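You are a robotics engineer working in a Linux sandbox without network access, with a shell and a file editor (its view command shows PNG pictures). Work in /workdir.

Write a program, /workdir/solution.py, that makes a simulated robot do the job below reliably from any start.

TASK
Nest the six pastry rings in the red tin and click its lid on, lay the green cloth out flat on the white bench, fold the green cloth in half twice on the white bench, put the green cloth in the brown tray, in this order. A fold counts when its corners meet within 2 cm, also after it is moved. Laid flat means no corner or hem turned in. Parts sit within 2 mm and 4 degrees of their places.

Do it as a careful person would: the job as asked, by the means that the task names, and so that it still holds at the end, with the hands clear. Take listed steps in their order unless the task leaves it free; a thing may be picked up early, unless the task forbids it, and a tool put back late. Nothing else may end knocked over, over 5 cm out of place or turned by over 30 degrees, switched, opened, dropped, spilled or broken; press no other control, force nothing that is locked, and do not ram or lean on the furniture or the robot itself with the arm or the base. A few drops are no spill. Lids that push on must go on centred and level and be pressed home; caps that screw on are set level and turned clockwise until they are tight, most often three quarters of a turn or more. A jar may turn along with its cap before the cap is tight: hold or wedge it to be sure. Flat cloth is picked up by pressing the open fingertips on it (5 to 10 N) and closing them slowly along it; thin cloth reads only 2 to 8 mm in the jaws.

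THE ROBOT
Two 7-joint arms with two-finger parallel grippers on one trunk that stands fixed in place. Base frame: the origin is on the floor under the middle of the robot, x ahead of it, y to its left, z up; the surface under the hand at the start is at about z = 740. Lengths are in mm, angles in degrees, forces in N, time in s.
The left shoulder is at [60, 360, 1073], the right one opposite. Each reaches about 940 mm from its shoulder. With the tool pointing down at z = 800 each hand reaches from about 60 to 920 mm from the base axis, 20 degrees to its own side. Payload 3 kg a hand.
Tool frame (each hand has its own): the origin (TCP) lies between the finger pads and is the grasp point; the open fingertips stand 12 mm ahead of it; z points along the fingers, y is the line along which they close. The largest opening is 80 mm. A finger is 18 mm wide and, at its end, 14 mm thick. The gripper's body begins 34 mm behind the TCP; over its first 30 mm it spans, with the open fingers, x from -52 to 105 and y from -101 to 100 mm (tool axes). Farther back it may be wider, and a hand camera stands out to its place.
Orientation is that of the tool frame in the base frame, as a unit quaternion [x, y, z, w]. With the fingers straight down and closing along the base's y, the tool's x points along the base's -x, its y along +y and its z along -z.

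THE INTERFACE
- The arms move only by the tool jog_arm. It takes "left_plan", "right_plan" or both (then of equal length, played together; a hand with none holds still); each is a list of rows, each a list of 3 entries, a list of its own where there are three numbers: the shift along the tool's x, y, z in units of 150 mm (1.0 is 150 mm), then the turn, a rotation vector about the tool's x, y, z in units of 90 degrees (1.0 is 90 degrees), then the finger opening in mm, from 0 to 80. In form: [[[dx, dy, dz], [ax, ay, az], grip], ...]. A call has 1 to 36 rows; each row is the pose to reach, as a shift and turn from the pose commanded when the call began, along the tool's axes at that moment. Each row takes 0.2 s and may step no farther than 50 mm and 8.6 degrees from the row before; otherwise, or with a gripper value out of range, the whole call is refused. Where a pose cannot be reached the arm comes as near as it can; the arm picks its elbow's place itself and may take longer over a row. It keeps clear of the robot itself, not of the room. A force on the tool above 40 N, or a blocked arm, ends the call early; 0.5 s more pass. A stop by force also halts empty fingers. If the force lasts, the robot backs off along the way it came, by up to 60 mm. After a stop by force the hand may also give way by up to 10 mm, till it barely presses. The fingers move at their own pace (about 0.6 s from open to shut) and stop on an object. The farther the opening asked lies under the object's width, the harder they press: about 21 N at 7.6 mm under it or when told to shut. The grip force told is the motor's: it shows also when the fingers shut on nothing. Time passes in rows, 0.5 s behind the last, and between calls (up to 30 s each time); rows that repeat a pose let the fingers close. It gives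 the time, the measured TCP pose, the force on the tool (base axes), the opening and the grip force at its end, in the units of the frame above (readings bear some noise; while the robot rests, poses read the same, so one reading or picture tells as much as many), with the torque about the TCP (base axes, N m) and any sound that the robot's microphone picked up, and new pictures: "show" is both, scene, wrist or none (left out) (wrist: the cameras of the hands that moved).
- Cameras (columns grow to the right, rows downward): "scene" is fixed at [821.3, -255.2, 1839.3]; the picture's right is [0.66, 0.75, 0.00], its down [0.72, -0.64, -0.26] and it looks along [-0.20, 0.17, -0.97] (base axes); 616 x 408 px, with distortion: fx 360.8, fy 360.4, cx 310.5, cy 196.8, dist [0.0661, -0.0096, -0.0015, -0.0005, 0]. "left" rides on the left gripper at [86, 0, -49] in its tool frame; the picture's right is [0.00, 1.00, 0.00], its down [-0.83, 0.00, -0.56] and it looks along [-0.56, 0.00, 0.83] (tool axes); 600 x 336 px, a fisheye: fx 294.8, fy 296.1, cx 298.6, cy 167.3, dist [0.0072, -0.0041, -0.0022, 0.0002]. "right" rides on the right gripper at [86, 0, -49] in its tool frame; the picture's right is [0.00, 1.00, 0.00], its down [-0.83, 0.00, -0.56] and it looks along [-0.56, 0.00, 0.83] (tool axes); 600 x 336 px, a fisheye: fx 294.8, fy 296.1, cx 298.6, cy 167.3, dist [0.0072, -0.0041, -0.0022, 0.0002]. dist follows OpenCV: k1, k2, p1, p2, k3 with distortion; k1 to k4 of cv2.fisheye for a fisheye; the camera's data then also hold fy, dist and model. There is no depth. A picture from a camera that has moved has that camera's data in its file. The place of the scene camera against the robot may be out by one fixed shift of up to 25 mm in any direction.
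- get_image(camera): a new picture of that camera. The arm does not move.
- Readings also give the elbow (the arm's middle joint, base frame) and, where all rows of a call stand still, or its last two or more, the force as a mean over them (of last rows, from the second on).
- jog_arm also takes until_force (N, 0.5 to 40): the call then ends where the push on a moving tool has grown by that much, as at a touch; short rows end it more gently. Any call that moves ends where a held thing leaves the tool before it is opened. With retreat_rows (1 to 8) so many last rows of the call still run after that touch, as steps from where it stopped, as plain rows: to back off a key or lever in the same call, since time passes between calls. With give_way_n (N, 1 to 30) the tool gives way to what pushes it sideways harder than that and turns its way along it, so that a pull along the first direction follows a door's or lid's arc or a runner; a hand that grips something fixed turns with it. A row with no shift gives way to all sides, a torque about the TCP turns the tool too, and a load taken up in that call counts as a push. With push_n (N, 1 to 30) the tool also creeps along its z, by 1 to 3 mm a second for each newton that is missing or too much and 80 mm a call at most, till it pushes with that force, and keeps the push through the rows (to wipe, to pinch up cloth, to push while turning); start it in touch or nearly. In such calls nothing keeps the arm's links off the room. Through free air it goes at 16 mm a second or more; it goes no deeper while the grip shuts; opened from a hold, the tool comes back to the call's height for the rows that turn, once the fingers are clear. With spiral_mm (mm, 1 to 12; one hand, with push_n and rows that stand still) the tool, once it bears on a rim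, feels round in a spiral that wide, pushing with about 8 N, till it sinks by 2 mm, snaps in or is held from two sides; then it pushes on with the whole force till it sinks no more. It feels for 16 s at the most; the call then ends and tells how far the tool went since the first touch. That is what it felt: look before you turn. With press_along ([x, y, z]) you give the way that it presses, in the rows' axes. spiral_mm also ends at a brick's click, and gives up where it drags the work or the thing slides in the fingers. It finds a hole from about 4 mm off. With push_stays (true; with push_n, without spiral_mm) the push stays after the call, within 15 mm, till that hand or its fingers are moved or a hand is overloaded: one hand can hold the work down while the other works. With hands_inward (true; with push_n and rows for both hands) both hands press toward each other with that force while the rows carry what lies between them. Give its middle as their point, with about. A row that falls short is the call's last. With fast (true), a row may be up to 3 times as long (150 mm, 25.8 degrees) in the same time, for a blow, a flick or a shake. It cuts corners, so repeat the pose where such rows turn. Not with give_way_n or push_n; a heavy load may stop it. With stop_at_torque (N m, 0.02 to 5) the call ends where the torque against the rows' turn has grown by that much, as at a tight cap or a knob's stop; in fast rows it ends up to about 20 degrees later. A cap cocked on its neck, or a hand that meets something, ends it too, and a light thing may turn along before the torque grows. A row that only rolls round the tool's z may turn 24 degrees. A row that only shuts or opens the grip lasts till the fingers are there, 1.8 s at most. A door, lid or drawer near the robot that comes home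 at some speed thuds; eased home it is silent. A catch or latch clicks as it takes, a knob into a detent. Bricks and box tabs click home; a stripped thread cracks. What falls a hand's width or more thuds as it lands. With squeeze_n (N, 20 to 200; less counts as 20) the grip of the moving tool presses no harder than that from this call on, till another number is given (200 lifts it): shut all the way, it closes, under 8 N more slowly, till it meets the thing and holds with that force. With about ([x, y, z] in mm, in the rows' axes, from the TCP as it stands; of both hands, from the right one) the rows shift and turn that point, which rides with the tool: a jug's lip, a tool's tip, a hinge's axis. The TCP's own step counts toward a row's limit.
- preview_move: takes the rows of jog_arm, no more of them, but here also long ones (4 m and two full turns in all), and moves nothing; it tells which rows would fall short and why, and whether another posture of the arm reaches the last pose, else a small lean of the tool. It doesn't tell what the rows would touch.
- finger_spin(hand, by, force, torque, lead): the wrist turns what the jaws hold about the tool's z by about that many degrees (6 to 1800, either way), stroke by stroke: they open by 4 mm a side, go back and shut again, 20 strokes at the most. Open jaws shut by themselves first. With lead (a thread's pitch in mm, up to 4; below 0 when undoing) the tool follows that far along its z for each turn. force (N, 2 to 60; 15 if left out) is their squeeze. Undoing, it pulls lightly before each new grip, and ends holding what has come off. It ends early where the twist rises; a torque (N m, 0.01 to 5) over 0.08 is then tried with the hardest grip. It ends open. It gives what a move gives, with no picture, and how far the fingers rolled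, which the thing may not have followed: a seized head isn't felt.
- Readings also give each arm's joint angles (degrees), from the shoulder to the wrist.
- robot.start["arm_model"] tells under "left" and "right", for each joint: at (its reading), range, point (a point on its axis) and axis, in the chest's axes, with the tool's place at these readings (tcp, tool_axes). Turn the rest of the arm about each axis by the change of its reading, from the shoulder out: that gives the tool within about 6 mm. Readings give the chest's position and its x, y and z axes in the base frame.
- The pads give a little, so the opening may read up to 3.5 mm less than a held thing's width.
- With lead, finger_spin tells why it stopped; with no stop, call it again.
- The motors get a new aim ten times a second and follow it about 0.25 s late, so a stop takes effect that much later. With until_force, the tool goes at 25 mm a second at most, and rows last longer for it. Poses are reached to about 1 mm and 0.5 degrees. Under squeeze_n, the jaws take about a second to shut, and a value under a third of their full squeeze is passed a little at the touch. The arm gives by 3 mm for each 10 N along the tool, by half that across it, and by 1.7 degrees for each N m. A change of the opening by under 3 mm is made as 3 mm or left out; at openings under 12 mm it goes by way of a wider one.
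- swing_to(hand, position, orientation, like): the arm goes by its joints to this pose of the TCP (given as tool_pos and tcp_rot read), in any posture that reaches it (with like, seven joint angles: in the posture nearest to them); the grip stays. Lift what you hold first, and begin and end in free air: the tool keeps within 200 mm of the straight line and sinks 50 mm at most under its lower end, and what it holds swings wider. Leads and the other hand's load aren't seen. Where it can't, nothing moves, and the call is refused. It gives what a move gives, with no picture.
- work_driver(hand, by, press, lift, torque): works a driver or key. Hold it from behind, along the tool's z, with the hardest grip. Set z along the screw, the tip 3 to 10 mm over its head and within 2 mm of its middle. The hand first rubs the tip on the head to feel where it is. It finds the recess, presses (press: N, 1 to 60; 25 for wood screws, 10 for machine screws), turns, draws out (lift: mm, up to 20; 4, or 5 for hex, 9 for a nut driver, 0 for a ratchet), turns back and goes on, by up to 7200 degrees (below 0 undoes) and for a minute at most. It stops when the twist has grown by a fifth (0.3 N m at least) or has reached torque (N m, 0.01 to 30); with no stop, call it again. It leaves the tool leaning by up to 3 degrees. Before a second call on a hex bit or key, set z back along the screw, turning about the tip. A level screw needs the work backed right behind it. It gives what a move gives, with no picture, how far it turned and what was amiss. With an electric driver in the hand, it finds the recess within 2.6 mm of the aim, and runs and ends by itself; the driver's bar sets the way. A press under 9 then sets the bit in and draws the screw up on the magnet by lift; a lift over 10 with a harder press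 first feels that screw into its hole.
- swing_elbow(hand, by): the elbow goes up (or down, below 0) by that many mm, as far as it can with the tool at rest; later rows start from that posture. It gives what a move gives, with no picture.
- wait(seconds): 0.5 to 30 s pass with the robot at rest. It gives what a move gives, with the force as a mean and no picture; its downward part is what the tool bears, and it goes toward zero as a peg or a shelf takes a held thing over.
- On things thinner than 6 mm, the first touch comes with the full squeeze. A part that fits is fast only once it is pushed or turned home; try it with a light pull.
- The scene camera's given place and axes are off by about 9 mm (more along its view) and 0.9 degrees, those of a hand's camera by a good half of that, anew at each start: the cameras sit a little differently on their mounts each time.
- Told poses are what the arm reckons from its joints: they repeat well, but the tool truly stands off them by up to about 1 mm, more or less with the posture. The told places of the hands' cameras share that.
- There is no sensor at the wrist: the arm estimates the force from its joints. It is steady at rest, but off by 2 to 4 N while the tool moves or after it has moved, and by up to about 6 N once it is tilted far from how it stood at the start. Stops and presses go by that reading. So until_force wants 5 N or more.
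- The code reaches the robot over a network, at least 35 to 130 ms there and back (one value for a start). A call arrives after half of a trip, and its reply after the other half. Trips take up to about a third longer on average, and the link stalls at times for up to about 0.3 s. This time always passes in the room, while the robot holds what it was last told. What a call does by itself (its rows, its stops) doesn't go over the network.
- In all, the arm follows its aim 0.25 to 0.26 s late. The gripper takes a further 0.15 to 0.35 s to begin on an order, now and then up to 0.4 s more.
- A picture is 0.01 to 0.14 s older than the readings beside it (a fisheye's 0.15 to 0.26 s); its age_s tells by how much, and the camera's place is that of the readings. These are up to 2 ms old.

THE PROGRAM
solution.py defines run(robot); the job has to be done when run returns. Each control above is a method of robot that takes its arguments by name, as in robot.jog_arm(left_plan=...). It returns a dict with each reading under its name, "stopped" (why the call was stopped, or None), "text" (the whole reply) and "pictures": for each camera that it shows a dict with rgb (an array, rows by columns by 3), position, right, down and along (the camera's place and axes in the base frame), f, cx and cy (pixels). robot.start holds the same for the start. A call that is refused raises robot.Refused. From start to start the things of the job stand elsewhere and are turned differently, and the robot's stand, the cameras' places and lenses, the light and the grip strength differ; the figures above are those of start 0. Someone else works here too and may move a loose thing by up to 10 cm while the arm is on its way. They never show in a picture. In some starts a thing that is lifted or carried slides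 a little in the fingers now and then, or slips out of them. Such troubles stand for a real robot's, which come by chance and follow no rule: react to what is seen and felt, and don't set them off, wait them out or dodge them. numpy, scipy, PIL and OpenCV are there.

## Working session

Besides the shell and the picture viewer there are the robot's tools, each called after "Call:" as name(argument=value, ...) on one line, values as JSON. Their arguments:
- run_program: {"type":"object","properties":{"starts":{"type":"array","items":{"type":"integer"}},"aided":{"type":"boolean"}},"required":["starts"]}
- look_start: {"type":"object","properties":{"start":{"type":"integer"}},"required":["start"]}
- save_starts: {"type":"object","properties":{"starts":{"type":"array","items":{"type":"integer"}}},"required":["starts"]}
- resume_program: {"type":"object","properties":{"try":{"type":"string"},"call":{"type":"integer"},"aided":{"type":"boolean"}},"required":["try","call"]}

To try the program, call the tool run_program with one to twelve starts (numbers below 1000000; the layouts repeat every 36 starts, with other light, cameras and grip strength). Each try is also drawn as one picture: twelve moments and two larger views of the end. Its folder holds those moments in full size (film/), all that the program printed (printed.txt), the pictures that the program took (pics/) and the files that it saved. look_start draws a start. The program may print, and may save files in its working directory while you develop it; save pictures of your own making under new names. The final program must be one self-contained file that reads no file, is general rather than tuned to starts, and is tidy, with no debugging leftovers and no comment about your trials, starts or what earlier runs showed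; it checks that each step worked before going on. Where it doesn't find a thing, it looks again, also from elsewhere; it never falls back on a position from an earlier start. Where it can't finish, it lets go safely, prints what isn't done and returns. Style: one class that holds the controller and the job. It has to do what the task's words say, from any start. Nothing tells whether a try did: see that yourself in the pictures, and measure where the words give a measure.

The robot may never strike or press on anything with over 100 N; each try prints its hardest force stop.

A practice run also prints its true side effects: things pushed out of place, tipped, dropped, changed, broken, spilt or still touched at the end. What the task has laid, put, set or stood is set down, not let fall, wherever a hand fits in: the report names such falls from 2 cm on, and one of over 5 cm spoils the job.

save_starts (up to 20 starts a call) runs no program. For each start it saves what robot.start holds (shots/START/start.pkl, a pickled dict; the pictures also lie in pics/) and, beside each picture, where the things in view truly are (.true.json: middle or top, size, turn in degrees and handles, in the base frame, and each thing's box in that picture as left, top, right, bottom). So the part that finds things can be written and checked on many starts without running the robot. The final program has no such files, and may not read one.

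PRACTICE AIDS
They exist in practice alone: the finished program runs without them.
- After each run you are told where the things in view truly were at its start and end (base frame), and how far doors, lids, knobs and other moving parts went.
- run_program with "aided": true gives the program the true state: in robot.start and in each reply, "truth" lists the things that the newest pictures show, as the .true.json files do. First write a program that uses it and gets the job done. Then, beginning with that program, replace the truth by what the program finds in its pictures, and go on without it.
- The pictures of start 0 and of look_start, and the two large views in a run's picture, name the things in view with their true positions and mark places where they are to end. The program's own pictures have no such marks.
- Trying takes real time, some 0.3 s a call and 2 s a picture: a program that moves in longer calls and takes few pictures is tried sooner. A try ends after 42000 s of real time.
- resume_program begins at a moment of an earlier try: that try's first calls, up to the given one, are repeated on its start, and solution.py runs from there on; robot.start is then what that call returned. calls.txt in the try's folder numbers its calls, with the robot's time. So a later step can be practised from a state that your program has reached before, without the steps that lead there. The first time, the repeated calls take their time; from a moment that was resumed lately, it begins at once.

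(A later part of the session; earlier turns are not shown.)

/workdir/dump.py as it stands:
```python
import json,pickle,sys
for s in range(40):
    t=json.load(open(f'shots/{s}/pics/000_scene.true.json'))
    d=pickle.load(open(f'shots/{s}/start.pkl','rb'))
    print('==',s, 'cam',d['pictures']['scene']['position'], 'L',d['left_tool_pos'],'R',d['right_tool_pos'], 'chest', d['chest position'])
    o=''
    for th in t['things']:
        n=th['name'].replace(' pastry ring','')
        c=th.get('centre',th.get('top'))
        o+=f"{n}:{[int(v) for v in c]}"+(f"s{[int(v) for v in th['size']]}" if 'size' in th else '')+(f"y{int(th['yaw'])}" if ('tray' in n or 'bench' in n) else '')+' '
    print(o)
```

```bash
cd /workdir; python3 dump.py | tail -20 | cut -c1-420; mkdir -p view; cat > mont.py <<'E'
import cv2,numpy as np,sys
def mont(ims,cols):
    h=max(i.shape[0] for i in ims); w=max(i.shape[1] for i in ims)
    rows=(len(ims)+cols-1)//cols
    o=np.zeros((rows*h,cols*w,3),np.uint8)
    for k,i in enumerate(ims):
        o[(k//cols)*h:(k//cols)*h+i.shape[0],(k%cols)*w:(k%cols)*w+i.shape[1]]=i
    return o
if __name__=='__main__':
    out=sys.argv[1]; cols=int(sys.argv[2])
    cv2.imwrite(out,mont([cv2.imread(f) for f in sys.argv[3:]],cols))
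E
python3 mont.py view/a.png 3 shots/{1,2,3,4,5,6,7,8,9}/pics/000_scene.png
python3 mont.py view/b.png 3 shots/{1,2,3,4,5,6,7,8,9}/pics/000_left.png
```

```text
== 30 cam [ 807.7 -142.8 1924.5] L [600.9, 219.8, 1023.7] R [627.6, -230.9, 1090.4] chest [-0.1, -0.1, 1073.2]
red tin:[715, 437, 750]s[72, 72, 20] purple:[603, 327, 755]s[58, 58, 30] green:[693, 311, 755]s[51, 51, 30] yellow:[634, 28, 755]s[44, 44, 30] orange:[507, 212, 755]s[37, 37, 30] pink:[584, 420, 755]s[30, 30, 30] teal:[710, 21, 755]s[23, 23, 30] red tin lid:[863, 238, 764]s[74, 74, 49] green cloth:[702, -144, 763] white bench:[760, -110, 740]s[1220, 680]y-90 shift tray:[620, -510, 744]s[244, 314]y-90 brown tray:[620,
== 31 cam [ 525.1 -134.5 1905.2] L [540.5, 267.4, 1008.1] R [567.1, -172.6, 1046.1] chest [-0.1, 0.0, 1073.0]
red tin:[768, 213, 750]s[72, 72, 20] purple:[633, 281, 755]s[58, 58, 30] green:[480, 381, 755]s[51, 51, 30] yellow:[441, 467, 755]s[44, 44, 30] orange:[413, 303, 755]s[37, 37, 30] pink:[424, 189, 755]s[30, 30, 30] teal:[610, 108, 755]s[23, 23, 30] red tin lid:[714, 92, 764]s[74, 74, 49] green cloth:[557, -54, 759] white bench:[660, -10, 740]s[1220, 680]y-90 shift tray:[520, -410, 744]s[244, 314]y-90 brown tray:[520, 
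== 32 cam [ 834.4 -212.1 1850.8] L [592.7, 263.1, 1000.1] R [467.1, -257.7, 1040.6] chest [-0.0, -0.0, 1072.9]
red tin:[625, 221, 750]s[72, 72, 20] purple:[596, 68, 755]s[58, 58, 30] green:[457, 199, 755]s[51, 51, 30] yellow:[425, 345, 755]s[44, 44, 30] orange:[516, 24, 755]s[37, 37, 30] pink:[562, 342, 755]s[30, 30, 30] teal:[820, 82, 755]s[23, 23, 30] red tin lid:[831, 212, 764]s[74, 74, 49] green cloth:[663, -116, 758] white bench:[710, -110, 740]s[1220, 680]y-90 shift tray:[570, -510, 744]s[244, 314]y-90 brown tray:[570, 
== 33 cam [ 890.6  -72.2 1869.5] L [501.5, 255.0, 1043.0] R [593.9, -217.8, 1041.3] chest [0.1, 0.2, 1072.8]
red tin:[708, 102, 750]s[72, 72, 20] purple:[460, 306, 755]s[58, 58, 30] green:[636, 347, 755]s[51, 51, 30] yellow:[726, 373, 755]s[44, 44, 30] orange:[457, 470, 755]s[37, 37, 30] pink:[445, 115, 755]s[30, 30, 30] teal:[608, 133, 755]s[23, 23, 30] red tin lid:[724, 204, 764]s[74, 74, 49] green cloth:[633, -114, 762] white bench:[710, -60, 740]s[1220, 680]y-90 shift tray:[570, -460, 744]s[244, 314]y-90 brown tray:[570
== 34 cam [ 344.  -216.1 1883.9] L [630.8, 288.3, 1067.2] R [581.0, -272.8, 1060.6] chest [0.0, 0.0, 1073.0]
red tin:[855, 346, 750]s[72, 72, 20] purple:[621, 238, 755]s[58, 58, 30] green:[529, 224, 755]s[51, 51, 30] yellow:[667, 365, 755]s[44, 44, 30] orange:[562, 441, 755]s[37, 37, 30] pink:[829, 188, 755]s[30, 30, 30] teal:[760, 92, 755]s[23, 23, 30] red tin lid:[624, 99, 764]s[74, 74, 49] green cloth:[648, -116, 761] white bench:[810, -60, 740]s[1220, 680]y-90 shift tray:[670, -460, 744]s[244, 314]y-90 brown tray:[670, 
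== 35 cam [ 620.3  -84.2 1949.2] L [457.8, 273.0, 1073.7] R [578.5, -122.0, 1068.3] chest [0.1, 0.1, 1072.8]
red tin:[689, 497, 750]s[72, 72, 20] purple:[746, 297, 755]s[58, 58, 30] green:[566, 472, 755]s[51, 51, 30] yellow:[573, 300, 755]s[44, 44, 30] orange:[481, 263, 755]s[37, 37, 30] pink:[489, 98, 755]s[30, 30, 30] teal:[558, 238, 755]s[23, 23, 30] red tin lid:[776, 175, 764]s[74, 74, 49] green cloth:[719, -45, 760] white bench:[760, -10, 740]s[1220, 680]y-90 shift tray:[620, -410, 744]s[244, 314]y-90 brown tray:[620, 
== 36 cam [ 998.5   36.8 1804.1] L [526.8, 326.0, 1002.3] R [570.2, -127.3, 1094.3] chest [0.2, 0.2, 1073.0]
red tin:[758, 290, 750]s[72, 72, 20] purple:[674, 141, 755]s[58, 58, 30] green:[565, 266, 755]s[51, 51, 30] yellow:[674, 215, 755]s[44, 44, 30] orange:[638, 368, 755]s[37, 37, 30] pink:[596, 96, 755]s[30, 30, 30] teal:[813, 147, 755]s[23, 23, 30] red tin lid:[882, 378, 764]s[74, 74, 49] green cloth:[783, -54, 759] white bench:[810, -10, 740]s[1220, 680]y-90 shift tray:[670, -410, 744]s[244, 314]y-90 
== 37 cam [ 767.8  -31.8 1868.6] L [428.4, 331.0, 1046.2] R [649.4, -169.8, 991.1] chest [0.0, -0.1, 1073.1]
red tin:[543, 410, 750]s[72, 72, 20] purple:[760, 410, 755]s[58, 58, 30] green:[421, 362, 755]s[51, 51, 30] yellow:[361, 105, 755]s[44, 44, 30] orange:[458, 464, 755]s[37, 37, 30] pink:[665, 227, 755]s[30, 30, 30] teal:[630, 283, 755]s[23, 23, 30] red tin lid:[593, 184, 764]s[74, 74, 49] green cloth:[646, -40, 761] white bench:[660, -10, 740]s[1220, 680]y-90 shift tray:[520, -410, 744]s[244, 314]y-90 brown tray:[520,
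== 38 cam [ 725.5  -75.5 1949.3] L [491.8, 206.0, 1047.1] R [654.7, -220.4, 986.4] chest [-0.0, 0.0, 1072.9]
red tin:[715, 245, 750]s[72, 72, 20] purple:[713, 379, 755]s[58, 58, 30] green:[658, 91, 755]s[51, 51, 30] yellow:[704, 484, 755]s[44, 44, 30] orange:[573, 330, 755]s[37, 37, 30] pink:[531, 128, 755]s[30, 30, 30] teal:[776, 333, 755]s[23, 23, 30] red tin lid:[821, 197, 764]s[74, 74, 49] green cloth:[741, -102, 760] white bench:[810, -60, 740]s[1220, 680]y-90 shift tray:[670, -460, 744]s[244, 314]y-90 brown tray:[670,
== 39 cam [ 771.3 -219.9 1884.9] L [572.0, 292.7, 989.2] R [581.6, -191.6, 1090.5] chest [0.0, 0.1, 1073.1]
red tin:[410, 461, 750]s[72, 72, 20] purple:[531, 240, 755]s[58, 58, 30] green:[450, 291, 755]s[51, 51, 30] yellow:[682, 117, 755]s[44, 44, 30] orange:[556, 416, 755]s[37, 37, 30] pink:[541, 111, 755]s[30, 30, 30] teal:[413, 180, 755]s[23, 23, 30] red tin lid:[680, 442, 764]s[74, 74, 49] green cloth:[624, -99, 760] white bench:[660, -60, 740]s[1220, 680]y-90 shift tray:[520, -460, 744]s[244, 314]y-90 brown tray:[520,
```

View /workdir/view/a.png

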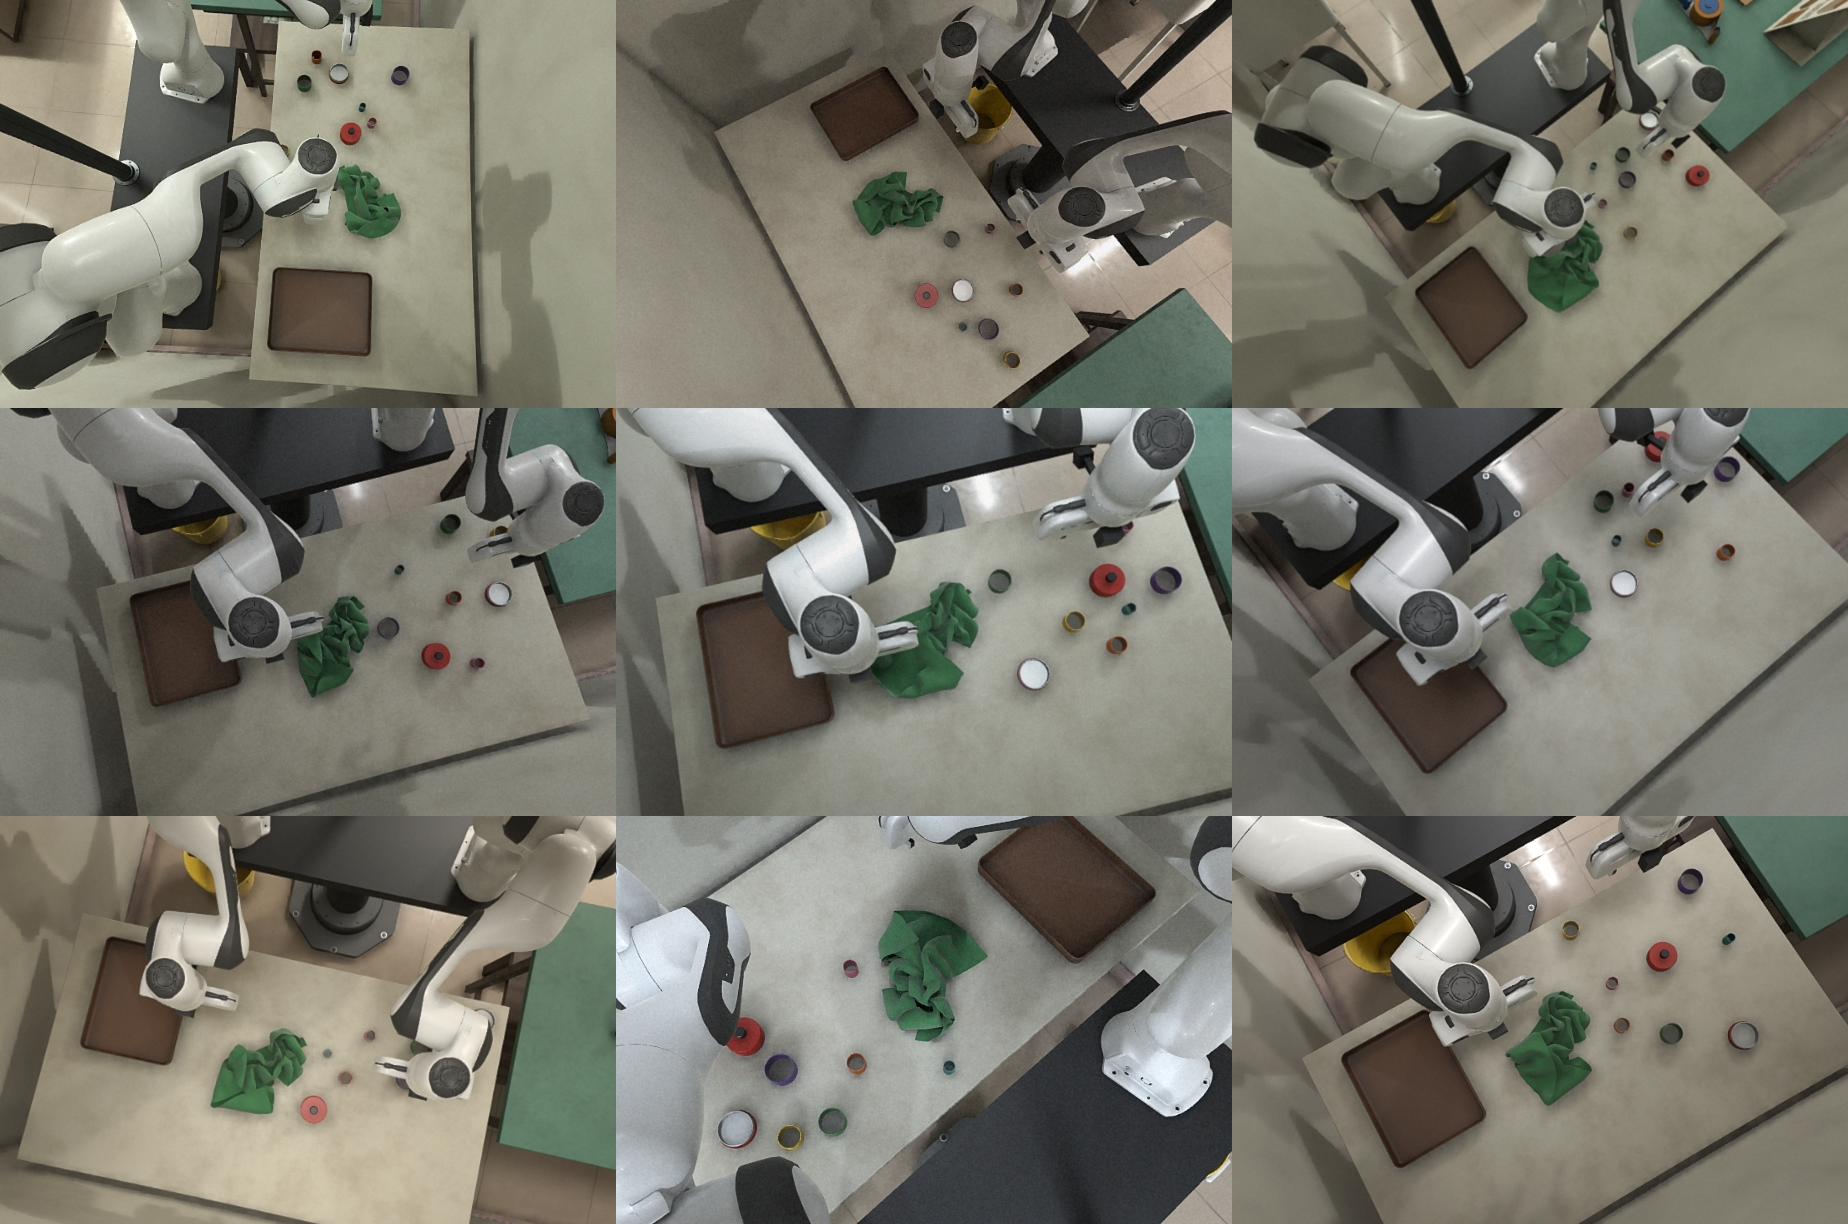

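View /workdir/view/b.png

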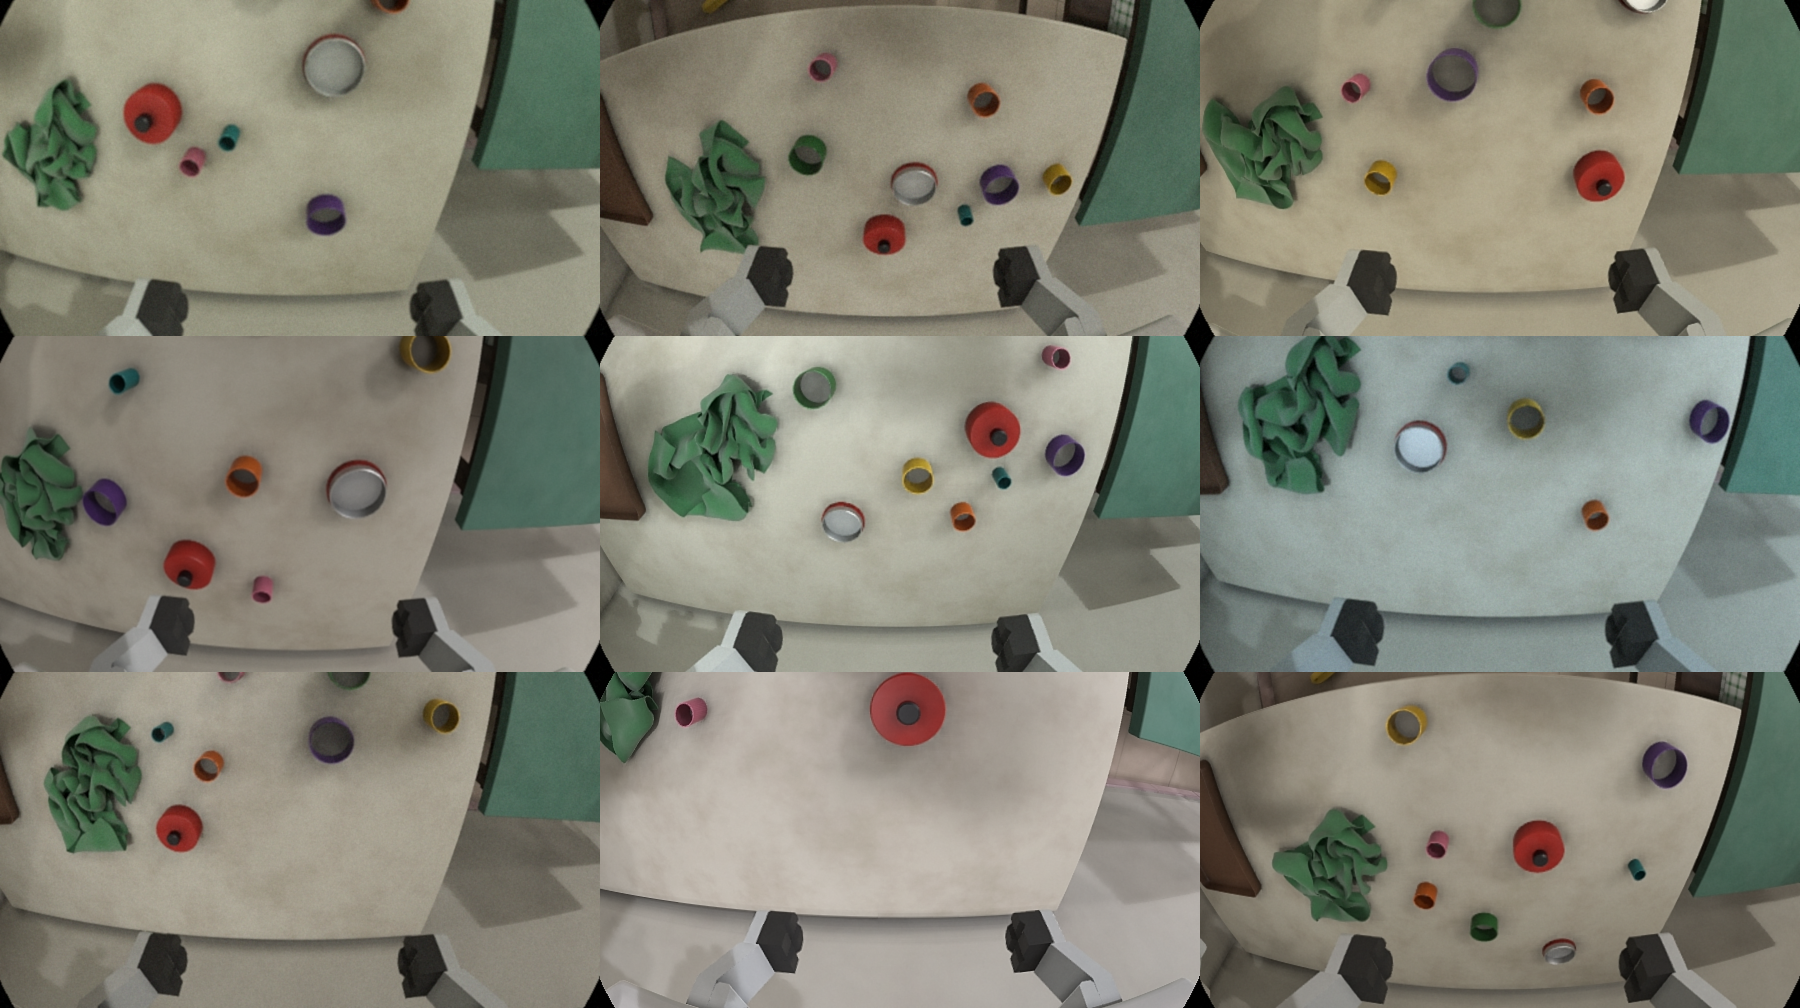

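```bash
mkdir -p /workdir/dev; cd /workdir; cat > dev/base.py <<'E'
import numpy as np, cv2, json, pickle, time
from scipy.spatial.transform import Rotation as Rot
DOWN = np.diag([-1.,1.,-1.])
def down(yaw=0., tilt=0.):
    return Rot.from_euler('z',yaw,degrees=True).as_matrix()@Rot.from_euler('y',tilt,degrees=True).as_matrix()@DOWN
class B:
    def __init__(s,robot):
        s.robot=robot; s.r=robot.start; s.grip={h:min(80,max(0,round(s.r[h+'_finger_gap']))) for h in('left','right')}
        for h in s.grip:
            if s.r[h+'_grasp_force']>3: s.grip[h]=0
        s.n=0
    def pos(s,h): return np.array(s.r[h+'_tool_pos'],float)
    def rot(s,h): return Rot.from_quat(s.r[h+'_tcp_rot']).as_matrix()
    def path(s,paths,step=45.,**kw):
        """paths: hand -> list of (pos,R,grip)"""
        cur={h:(s.pos(h),s.rot(h)) for h in paths}
        poses={h:[] for h in paths}
        nseg=len(next(iter(paths.values())))
        for k in range(nseg):
            n=1; tg={}
            for h in paths:
                p,R,g=paths[h][k]
                p=cur[h][0] if p is None else np.array(p,float); R=cur[h][1] if R is None else R
                rv=Rot.from_matrix(cur[h][1].T@R).as_rotvec()
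                n=max(n,int(np.ceil(np.linalg.norm(p-cur[h][0])/step)),int(np.ceil(np.degrees(np.linalg.norm(rv))/(22 if kw.get('fast') else 8))))
                tg[h]=(p,R,rv,g)
            for h in paths:
                p,R,rv,g=tg[h]
                if g is not None: s.grip[h]=g
                for i in range(1,n+1):
                    poses[h].append((cur[h][0]+(p-cur[h][0])*i/n,cur[h][1]@Rot.from_rotvec(rv*i/n).as_matrix(),s.grip[h]))
                cur[h]=(p,R)
        N=len(next(iter(poses.values())))
        for a in range(0,N,36):
            args={}
            for h in paths:
                p0,R0=s.pos(h),s.rot(h)
                args[h+'_plan']=[[(R0.T@(p-p0)/150).tolist(),(Rot.from_matrix(R0.T@R).as_rotvec(degrees=True)/90).tolist(),float(g)] for p,R,g in poses[h][a:a+36]]
            t=time.time()
            s.r=s.robot.jog_arm(**args,**kw)
            if s.r['stopped']:
                print('stopped',s.r['stopped']); break
        return s.r
    def go(s,h,p=None,R=None,g=None,**kw): return s.path({h:[(p,R,g)]},**kw)
    def pic(s,c):
        r=s.robot.get_image(camera=c); s.last=r
        p=r['pictures'][c]
        s.n+=1
        pickle.dump((p,r.get('truth')),open(f'p{s.n:03d}_{c}.pkl','wb'))
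        return p
    def truth(s,name,cam='scene'):
        s.pic(cam)
        t=s.last['truth']
        t=t['things'] if isinstance(t,dict) else t
        for th in t:
            if th['name']==name: return th
    def show(s,h,tag=''):
        print(tag,h,'t',s.r['clock'],s.r[h+'_tool_pos'],'F',s.r[h+'_contact_force'],'gap',s.r[h+'_finger_gap'],s.r[h+'_grasp_force'],'q',s.r[h+'_joint angles'])
E
cat > dev/e1.py <<'E'
def run(robot):
    import os
    print(os.getcwd(), os.listdir('.'))
    b=B(robot)
    print(robot.start.get('truth'))
    t0=time.time()
    c=b.truth('green cloth'); print(c, time.time()-t0)
    cx,cy,_=c['centre']
    b.go('right',[cx-60,cy,930],down(0,0)); b.show('right'); print(b.r['text'],time.time()-t0)
    b.pic('right')
    b.go('right',[cx+40,cy,930],down(0,34)); b.show('right')
    b.pic('right')
    p=np.array(c['own_corners'][3]); cc=np.array(c['centre'])
    d=cc-p; d[2]=0; d/=np.linalg.norm(d)
    q=p+d*20
    b.go('right',[q[0],q[1],800],down(0),40); b.pic('right')
    b.go('right',[q[0],q[1],745],until_force=6); b.show('right'); print(b.r['text'])
    b.path({'right':[(None,None,g) for g in (40,35,30,25,20,15,10,5,0,0,0)]},push_n=7); b.show('right'); print(b.r['text'])
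    b.pic('right')
    b.go('right',[q[0],q[1],950]); b.show('right'); b.pic('right'); print(b.truth('green cloth'),time.time()-t0)
    b.go('right',[q[0]-50,q[1],1300]); b.show('right'); b.pic('right'); print(b.truth('green cloth'),time.time()-t0)
    b.go('left',[q[0]-50,q[1]+400,1050],Rot.from_euler('x',-60,degrees=True).as_matrix()@down(-90)); b.show('left'); b.pic('left')
    print(b.truth('green cloth'),time.time()-t0)
E
cat dev/base.py dev/e1.py > solution.py
```

```text
(no output)
```

Call:
run_program(starts=[5], aided=true)

```text
start 5: the program ran to its end; ended at 23 s after 19 calls; force stops 0; side effects: dough cloth is still touched; picture: runs/003_start5/film.png
truly, at the start (base frame, mm): red tin middle [686.0, 162.0, 750.0], turned -125.0 degrees; purple pastry ring middle [553.0, 509.0, 755.0], turned -86.0 degrees; green pastry ring middle [464.0, 144.0, 755.0], turned -155.0 degrees; yellow pastry ring middle [595.0, 280.0, 755.0], turned -42.0 degrees; orange pastry ring middle [669.0, 356.0, 755.0], turned 99.0 degrees; pink pastry ring middle [409.0, 461.0, 755.0], turned 69.0 degrees; teal pastry ring middle [597.0, 408.0, 755.0], turned 66.0 degrees; red tin lid middle [521.0, 382.0, 764.0], turned -179.0 degrees; green cloth middle [550.0, -39.0, 758.0], its own corners [[471.0, 78.0, 741.0], [584.0, 30.0, 741.0], [589.0, -35.0, 779.0], [497.0, -157.0, 754.0]], 26% lying open; white bench top [660.0, -10.0, 740.0], turned -90.0 degrees; shift tray top [520.0, -410.0, 744.0], turned -90.0 degrees; brown tray middle [520.0, -410.0, 755.0], turned -90.0 degrees
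truly, at the end (base frame, mm): red tin middle [686.0, 162.0, 750.0], turned -125.0 degrees; purple pastry ring middle [553.0, 509.0, 755.0], turned -86.0 degrees; green pastry ring middle [464.0, 144.0, 755.0], turned -155.0 degrees; yellow pastry ring middle [595.0, 280.0, 755.0], turned -42.0 degrees; orange pastry ring middle [669.0, 356.0, 755.0], turned 99.0 degrees; pink pastry ring middle [409.0, 461.0, 755.0], turned 69.0 degrees; teal pastry ring middle [597.0, 408.0, 755.0], turned 66.0 degrees; red tin lid middle [521.0, 382.0, 764.0], turned -179.0 degrees; green cloth middle [469.0, -137.0, 1067.0], its own corners [[462.0, -108.0, 953.0], [461.0, -113.0, 804.0], [515.0, -184.0, 973.0], [453.0, -139.0, 1290.0]], 10% lying open; white bench top [660.0, -10.0, 740.0], turned -90.0 degrees; shift tray top [520.0, -410.0, 744.0], turned -90.0 degrees
 0.0001], [0.0, 1.0, 0.0], [-0.0001, 0.0, 1.0]]
stopped in row 2 (right hand): the force on the tool changed by as much as was asked; the commanded pose now lies on the row's line, as far along as the tool got
 right t 14.5 [506.1, -139.2, 754.0] F [1.6, -1.4, 6.4] gap 2.7 41.5 q [22.4, 29.3, 3.0, 135.1, -6.7, 15.5, 31.5]
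clock: 14.5
left_tool_pos: [482.6, 245.2, 1084.8]
left_tcp_rot: [0.0, 1.0, 0.0, 0.0]
left_contact_force: [-1.0, -0.5, 1.8]
left_mean force: [-1.1, -0.54, 1.77]
left_torque: [-0.07, -0.03, 0.0]
left_finger_gap: 80.0
left_grasp_force: 0.1
left_joint angles: [6.9, -19.8, 7.7, 137.4, 2.9, 62.2, 12.8]
left_elbow: [29.0, 353.1, 1398.0]
right_tool_pos: [506.1, -139.2, 754.0]
right_tcp_rot: [0.0, 1.0, -0.002, 0.004]
right_contact_force: [1.6, -1.4, 6.4]
right_mean force: [0.92, 0.31, 6.83]
right_torque: [-0.08, 0.26, -0.1]
right_finger_gap: 2.7
right_grasp_force: 41.5
right_joint angles: [22.4, 29.3, 3.0, 135.1, -6.7, 15.5, 31.5]
right_elbow: [267.9, -270.1, 1308.0]
right joints allow a turn about the tool's z of: [140.0, -280.0]
chest position: [0.1, 0.0, 1073.1]
chest axes: [[1.0, 0.0, 0.0001], [0.0, 1.0, 0.0], [-0.0001, 0.0, 1.0]]
 right t 16.2 [504.7, -139.3, 946.9] F [0.7, -0.4, -1.5] gap 2.7 42.3 q [19.6, 1.8, 6.8, 136.7, -0.5, 41.6, 26.7]
{'name': 'green cloth', 'centre': [543.0, -57.0, 796.0], 'corners': [[707.0, -75.0, 768.0], [503.0, 81.0, 748.0], [418.0, -7.0, 754.0], [567.0, -182.0, 838.0]], 'top_z': 972.0, 'own_corners': [[470.0, 78.0, 741.0], [585.0, 33.0, 741.0], [650.0, -51.0, 761.0], [503.0, -140.0, 936.0]], 'lies_open': 0.27} 48.99414300918579
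 right t 18.7 [454.9, -138.8, 1300.1] F [2.7, 0.5, -0.9] gap 2.7 41.9 q [19.6, -17.2, 7.8, 103.2, 2.2, 93.8, 27.3]
{'name': 'green cloth', 'centre': [470.0, -137.0, 1067.0], 'corners': [[548.0, -163.0, 979.0], [536.0, -82.0, 903.0], [374.0, -111.0, 941.0], [403.0, -192.0, 902.0]], 'top_z': 1323.0, 'own_corners': [[453.0, -95.0, 954.0], [460.0, -103.0, 805.0], [512.0, -188.0, 974.0], [453.0, -139.0, 1290.0]], 'lies_open': 0.1} 61.010929107666016
 left t 22.4 [454.8, 261.2, 1050.9] F [-3.6, -1.7, 0.8] gap 80.0 0.1 q [48.4, -28.9, -53.7, 150.4, 44.8, 58.7, -119.4]
{'name': 'green cloth', 'centre': [469.0, -137.0, 1067.0], 'corners': [[552.0, -160.0, 980.0], [518.0, -76.0, 891.0], [382.0, -107.0, 940.0], [396.0, -191.0, 902.0]], 'top_z': 1323.0, 'own_corners': [[462.0, -108.0, 953.0], [462.0, -114.0, 804.0], [515.0, -183.0, 973.0], [453.0, -139.0, 1290.0]], 'lies_open': 0.1} 74.32806420326233
```

```bash
cd /workdir; ls -R runs/003_start5 | head -60; head -c 6000 runs/003_start5/printed.txt; cat runs/003_start5/calls.txt
```

```text
runs/003_start5:
calls.txt
film
film.png
p001_scene.pkl
p002_right.pkl
p003_right.pkl
p004_right.pkl
p005_right.pkl
p006_right.pkl
p007_scene.pkl
p008_right.pkl
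p009_scene.pkl
p010_left.pkl
p011_scene.pkl
pics
printed.txt
solution.py

runs/003_start5/film:
00_0s.png
01_0s.png
02_0s.png
03_5s.png
04_14s.png
05_14s.png
06_16s.png
07_16s.png
08_19s.png
09_23s.png
10_23s.png
11_23s.png

runs/003_start5/pics:
000_left.json
000_left.png
000_right.json
000_right.png
000_scene.json
000_scene.png
001_scene.json
001_scene.png
003_right.json
003_right.png
005_right.json
005_right.png
008_right.json
008_right.png
012_right.json
012_right.png
014_right.json
014_right.png
015_scene.json
015_scene.png
017_right.json
017_right.png
018_scene.json
018_scene.png
020_left.json
020_left.png
/workdir/runs/003_start5 ['.link', 'solution.py', 'printed.txt', 'pics']
[{'name': 'red tin', 'centre': [686.0, 162.0, 750.0], 'size': [72.0, 72.0, 20.0], 'yaw': -125.0, 'tilt': 0, 'foot_top_z': [740.0, 760.0]}, {'name': 'purple pastry ring', 'centre': [553.0, 509.0, 755.0], 'size': [58.0, 58.0, 30.0], 'yaw': -86.0, 'tilt': 0, 'foot_top_z': [740.0, 770.0]}, {'name': 'green pastry ring', 'centre': [464.0, 144.0, 755.0], 'size': [51.0, 51.0, 30.0], 'yaw': -155.0, 'tilt': 0, 'foot_top_z': [740.0, 770.0]}, {'name': 'yellow pastry ring', 'centre': [595.0, 280.0, 755.0], 'size': [44.0, 44.0, 30.0], 'yaw': -42.0, 'tilt': 0, 'foot_top_z': [740.0, 770.0]}, {'name': 'orange pastry ring', 'centre': [669.0, 356.0, 755.0], 'size': [37.0, 37.0, 30.0], 'yaw': 99.0, 'tilt': 0, 'foot_top_z': [740.0, 770.0]}, {'name': 'pink pastry ring', 'centre': [409.0, 461.0, 755.0], 'size': [30.0, 30.0, 30.0], 'yaw': 69.0, 'tilt': 0, 'foot_top_z': [740.0, 770.0]}, {'name': 'teal pastry ring', 'centre': [597.0, 408.0, 755.0], 'size': [23.0, 23.0, 30.0], 'yaw': 66.0, 'tilt': 0, 'foot_top_z': [740.0, 770.0]}, {'name': 'red tin lid', 'centre': [521.0, 382.0, 764.0], 'size': [74.0, 74.0, 49.0], 'yaw':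 -179.0, 'tilt': 0, 'foot_top_z': [740.0, 789.0]}, {'name': 'green cloth', 'centre': [550.0, -39.0, 758.0], 'corners': [[664.0, -146.0, 771.0], [563.0, 66.0, 751.0], [439.0, 34.0, 761.0], [547.0, -187.0, 766.0]], 'top_z': 805.0, 'own_corners': [[471.0, 78.0, 741.0], [584.0, 30.0, 741.0], [589.0, -35.0, 779.0], [497.0, -157.0, 754.0]], 'lies_open': 0.26}, {'name': 'white bench', 'top': [660.0, -10.0, 740.0], 'size': [1220.0, 680.0], 'yaw': -90.0}, {'name': 'shift tray', 'top': [520.0, -410.0, 744.0], 'size': [244.0, 314.0], 'yaw': -90.0}, {'name': 'brown tray', 'centre': [520.0, -410.0, 755.0], 'size': [250.0, 320.0, 30.0], 'yaw': -90.0, 'tilt': 0, 'foot_top_z': [740.0, 770.0]}]
{'name': 'green cloth', 'centre': [550.0, -39.0, 758.0], 'corners': [[664.0, -146.0, 771.0], [563.0, 66.0, 751.0], [439.0, 34.0, 761.0], [547.0, -187.0, 766.0]], 'top_z': 805.0, 'own_corners': [[471.0, 78.0, 741.0], [584.0, 30.0, 741.0], [589.0, -35.0, 779.0], [497.0, -157.0, 754.0]], 'lies_open': 0.26} 0.5797677040100098
 right t 1.7 [489.8, -38.9, 930.4] F [0.9, -1.5, 0.3] gap 80.0 0.0 q [24.3, 9.6, 12.5, 129.3, -3.4, 41.4, 39.3]
clock: 1.7
left_tool_pos: [482.8, 244.9, 1084.9]
left_tcp_rot: [0.0, 1.0, 0.0, 0.0]
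left_contact_force: [-0.6, -0.1, 0.0]
left_torque: [0.04, -0.02, -0.02]
left_finger_gap: 80.0
left_grasp_force: 0.0
left_joint angles: [6.9, -19.8, 7.7, 137.4, 2.9, 62.2, 12.8]
left_elbow: [29.0, 353.1, 1398.0]
right_tool_pos: [489.8, -38.9, 930.4]
right_tcp_rot: [0.0, 1.0, -0.001, 0.001]
right_contact_force: [0.9, -1.5, 0.3]
right_torque: [0.07, -0.05, 0.17]
right_finger_gap: 80.0
right_grasp_force: 0.0
right_joint angles: [24.3, 9.6, 12.5, 129.3, -3.4, 41.4, 39.3]
right_elbow: [173.0, -289.0, 1371.0]
right joints allow a turn about the tool's z of: [80.0, -280.0]
chest position: [0.2, -0.2, 1073.1]
chest axes: [[1.0, 0.0, 0.0], [0.0, 1.0, 0.0002], [0.0, -0.0002, 1.0]] 2.076411008834839
 right t 3.5 [589.8, -39.4, 929.8] F [-1.3, -1.6, 2.9] gap 80.0 0.0 q [17.4, 41.5, 12.2, 78.0, 7.8, 91.5, 26.7]
stopped stopped in row 2 (right hand): the force on the tool changed by as much as was asked; the commanded pose now lies on the row's line, as far along as the tool got
 right t 8.3 [505.4, -139.2, 754.4] F [2.5, 0.0, 0.6] gap 39.9 0.1 q [22.1, 29.2, 3.3, 135.2, -6.5, 15.6, 31.3]
clock: 8.3
left_tool_pos: [482.7, 245.1, 1084.8]
left_tcp_rot: [0.0, 1.0, 0.0, 0.0]
left_contact_force: [-1.1, -0.6, 1.8]
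left_torque: [-0.06, -0.03, 0.0]
left_finger_gap: 80.0
left_grasp_force: 0.0
left_joint angles: [6.9, -19.7, 7.7, 137.4, 2.9, 62.2, 12.8]
left_elbow: [29.0, 353.1, 1398.0]
right_tool_pos: [505.4, -139.2, 754.4]
right_tcp_rot: [0.001, 1.0, -0.001, 0.001]
right_contact_force: [2.5, 0.0, 0.6]
right_torque: [-0.05, 0.3, -0.04]
right_finger_gap: 39.9
right_grasp_force: 0.1
right_joint angles: [22.1, 29.2, 3.3, 135.2, -6.5, 15.6, 31.3]
right_elbow: [267.7, -270.0, 1309.1]
right joints allow a turn about the tool's z of: [140.0, -280.0]
chest position: [0.2, 0.0, 1073.1]
chest axes: [[1.0, 0.0, 0.0001], [0.0, 1.0, 0.0], [-0.0001, 0.0, 1.0]]
stopped in row 2 (right hand): the force on the tool changed by as much as was asked; the commanded pose now lies on the row's line, as far along as the tool got
 right t 14.5 [506.1, -139.2, 754.0] F [1.6, -1.4, 6.4] gap 2.7 41.5 q [22.4, 29.3, 3.0, 135.1, -6.7, 15.5, 31.5]
clock: 14.5
left_tool_pos: [482.6, 245.2, 1084.8]
left_tcp_rot: [0.0, 1.0, 0.0, 0.0]
left_contact_force: [-1.0, -0.5, 1.8]
left_mean force: [-1.1, -0.54, 1.77]
left_torque: [-0.07, -0.03, 0.0]
left_finger_gap: 80.0
left_grasp_force: 0.1
left_joint angles: [6.9, -19.8, 7.7, 137.4, 2.9, 62.2, 12.8]
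left_elbow: [29.0, 353.1, 1398.0]
right_tool_pos: [506.1, -139.2, 754.0]
right_tcp_rot: [0.0, 1.0, -0.002, 0.004]
right_contact_force: [1.6, -1.4, 6.4]
right_mean force: [0.92, 0.31, 6.83]
right_torque: [-0.08, 0.26, -0.1]
right_finger_gap: 2.7
right_grasp_force: 41.5
right_joint angles: [22.4, 29.3, 3.0, 135.1, -6.7, 15.5, 31.5]
right_elbow: [267.9, -270.1, 1308.0]
right joints allow a turn about the tool's z of: [140.0, -280.0]
chest position: [0.1, 0.0, 1073.1]
chest axes: [[1.0, 0.0, 0.0001], [0.0, 1.0, 0.0], [-0.0001, 0.0, 1.0]]
 right t 16.2 [504.7, -139.3, 946.9] F [0.7, -0.4, -1.5] gap 2.7 42.3 q [19.6, 1.8, 6.8, 136.7, -0.5, 41.6, 26.7]
{'name': 'green cloth', 'centre': [543.0, -57.0, 796.0], 'corners': [[707.0, -75.0, 768.0], [503.0, 81.0, 748.0], [418.0, -7.0, 754.0], [567.0, -182.0, 838.0]], 'top_z': 972.0, 'own_corners': [[470.0, 78.0, 741.0], [585.0, 33.0, 741.0], [650.0, -51.0, 761.0], [503.0, -140.0, 936.0]], 'lies_open': 0.27} 48.99414300918579
 right t 18.7 [454.9, -138.8, 1300.1] F [2.7, 0.5, -0.9] gap 2.7 41.9 q [19.6, -17.2, 7.8, 103.2, 2.2, 93.8, 27.3]
{'name': 'green cloth', 'centre': [470.0, -137.0, 1067.0], 'corners': [[548.0, -163.0, 971 0.1 s get_image
2 1.7 s jog_arm
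3 1.9 s get_image
4 3.5 s jog_arm
5 3.6 s get_image
6 5.3 s jog_arm
7 5.4 s get_image
8 8.3 s jog_arm
9 14.5 s jog_arm
10 14.6 s get_image
11 16.2 s jog_arm
12 16.4 s get_image
13 16.5 s get_image
14 18.7 s jog_arm
15 18.8 s get_image
16 18.9 s get_image
17 22.4 s jog_arm
18 22.5 s get_image
19 22.6 s get_image
```

View /workdir/runs/003_start5/film.png

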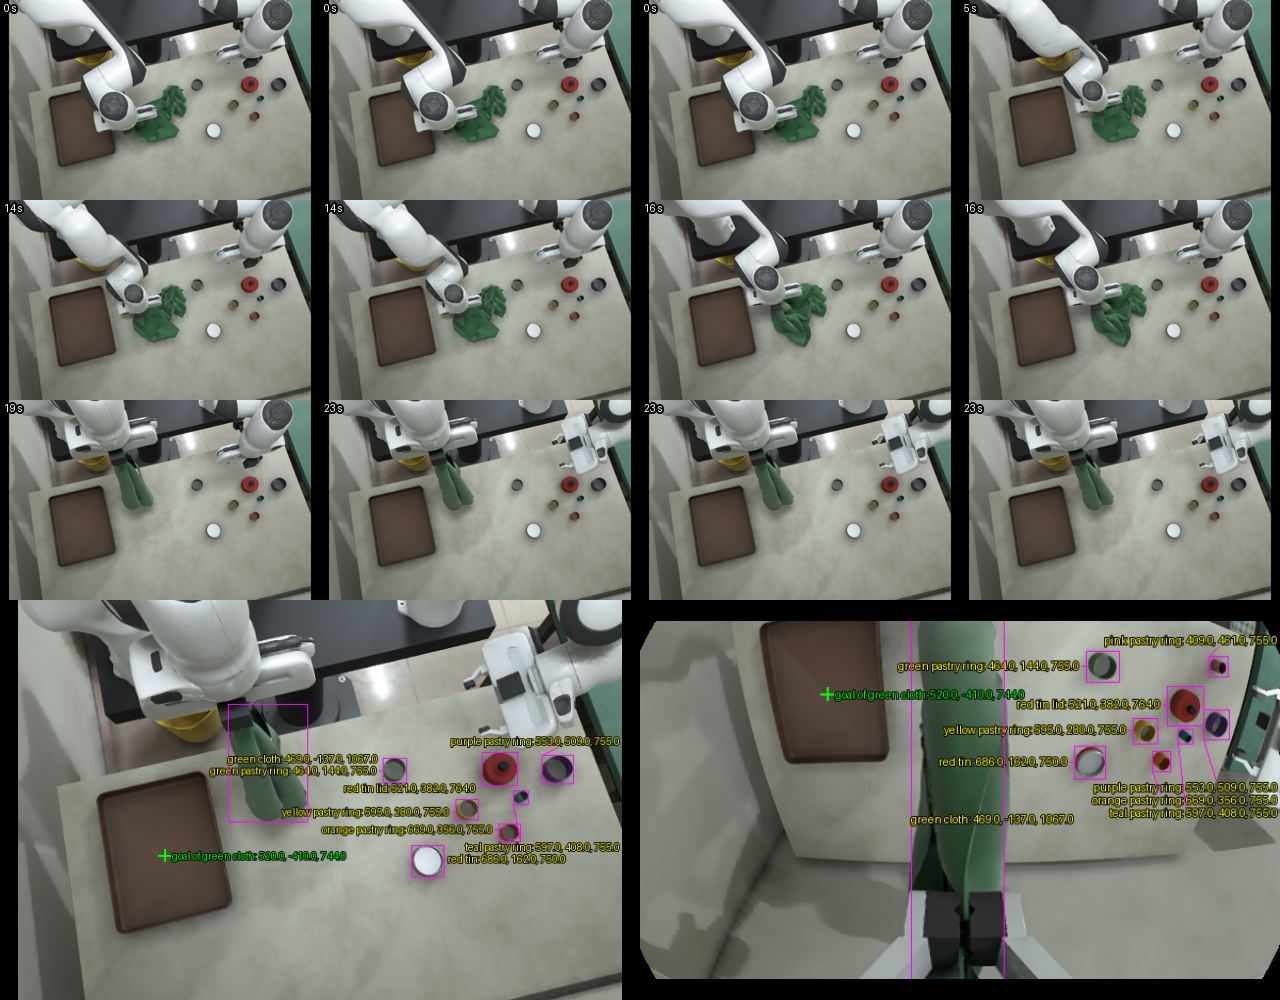

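```bash
cd /workdir; python3 mont.py view/a.png 3 runs/003_start5/pics/{003_right,005_right,008_right,012_right,014_right,020_left}.png; python3 - <<'E'
import cv2
a=cv2.imread('/workdir/runs/003_start5/pics/005_right.png'); cv2.imwrite('/workdir/view/b.png',cv2.resize(a,None,fx=2.5,fy=2.5,interpolation=cv2.INTER_CUBIC))
E
```

```text
(no output)
```

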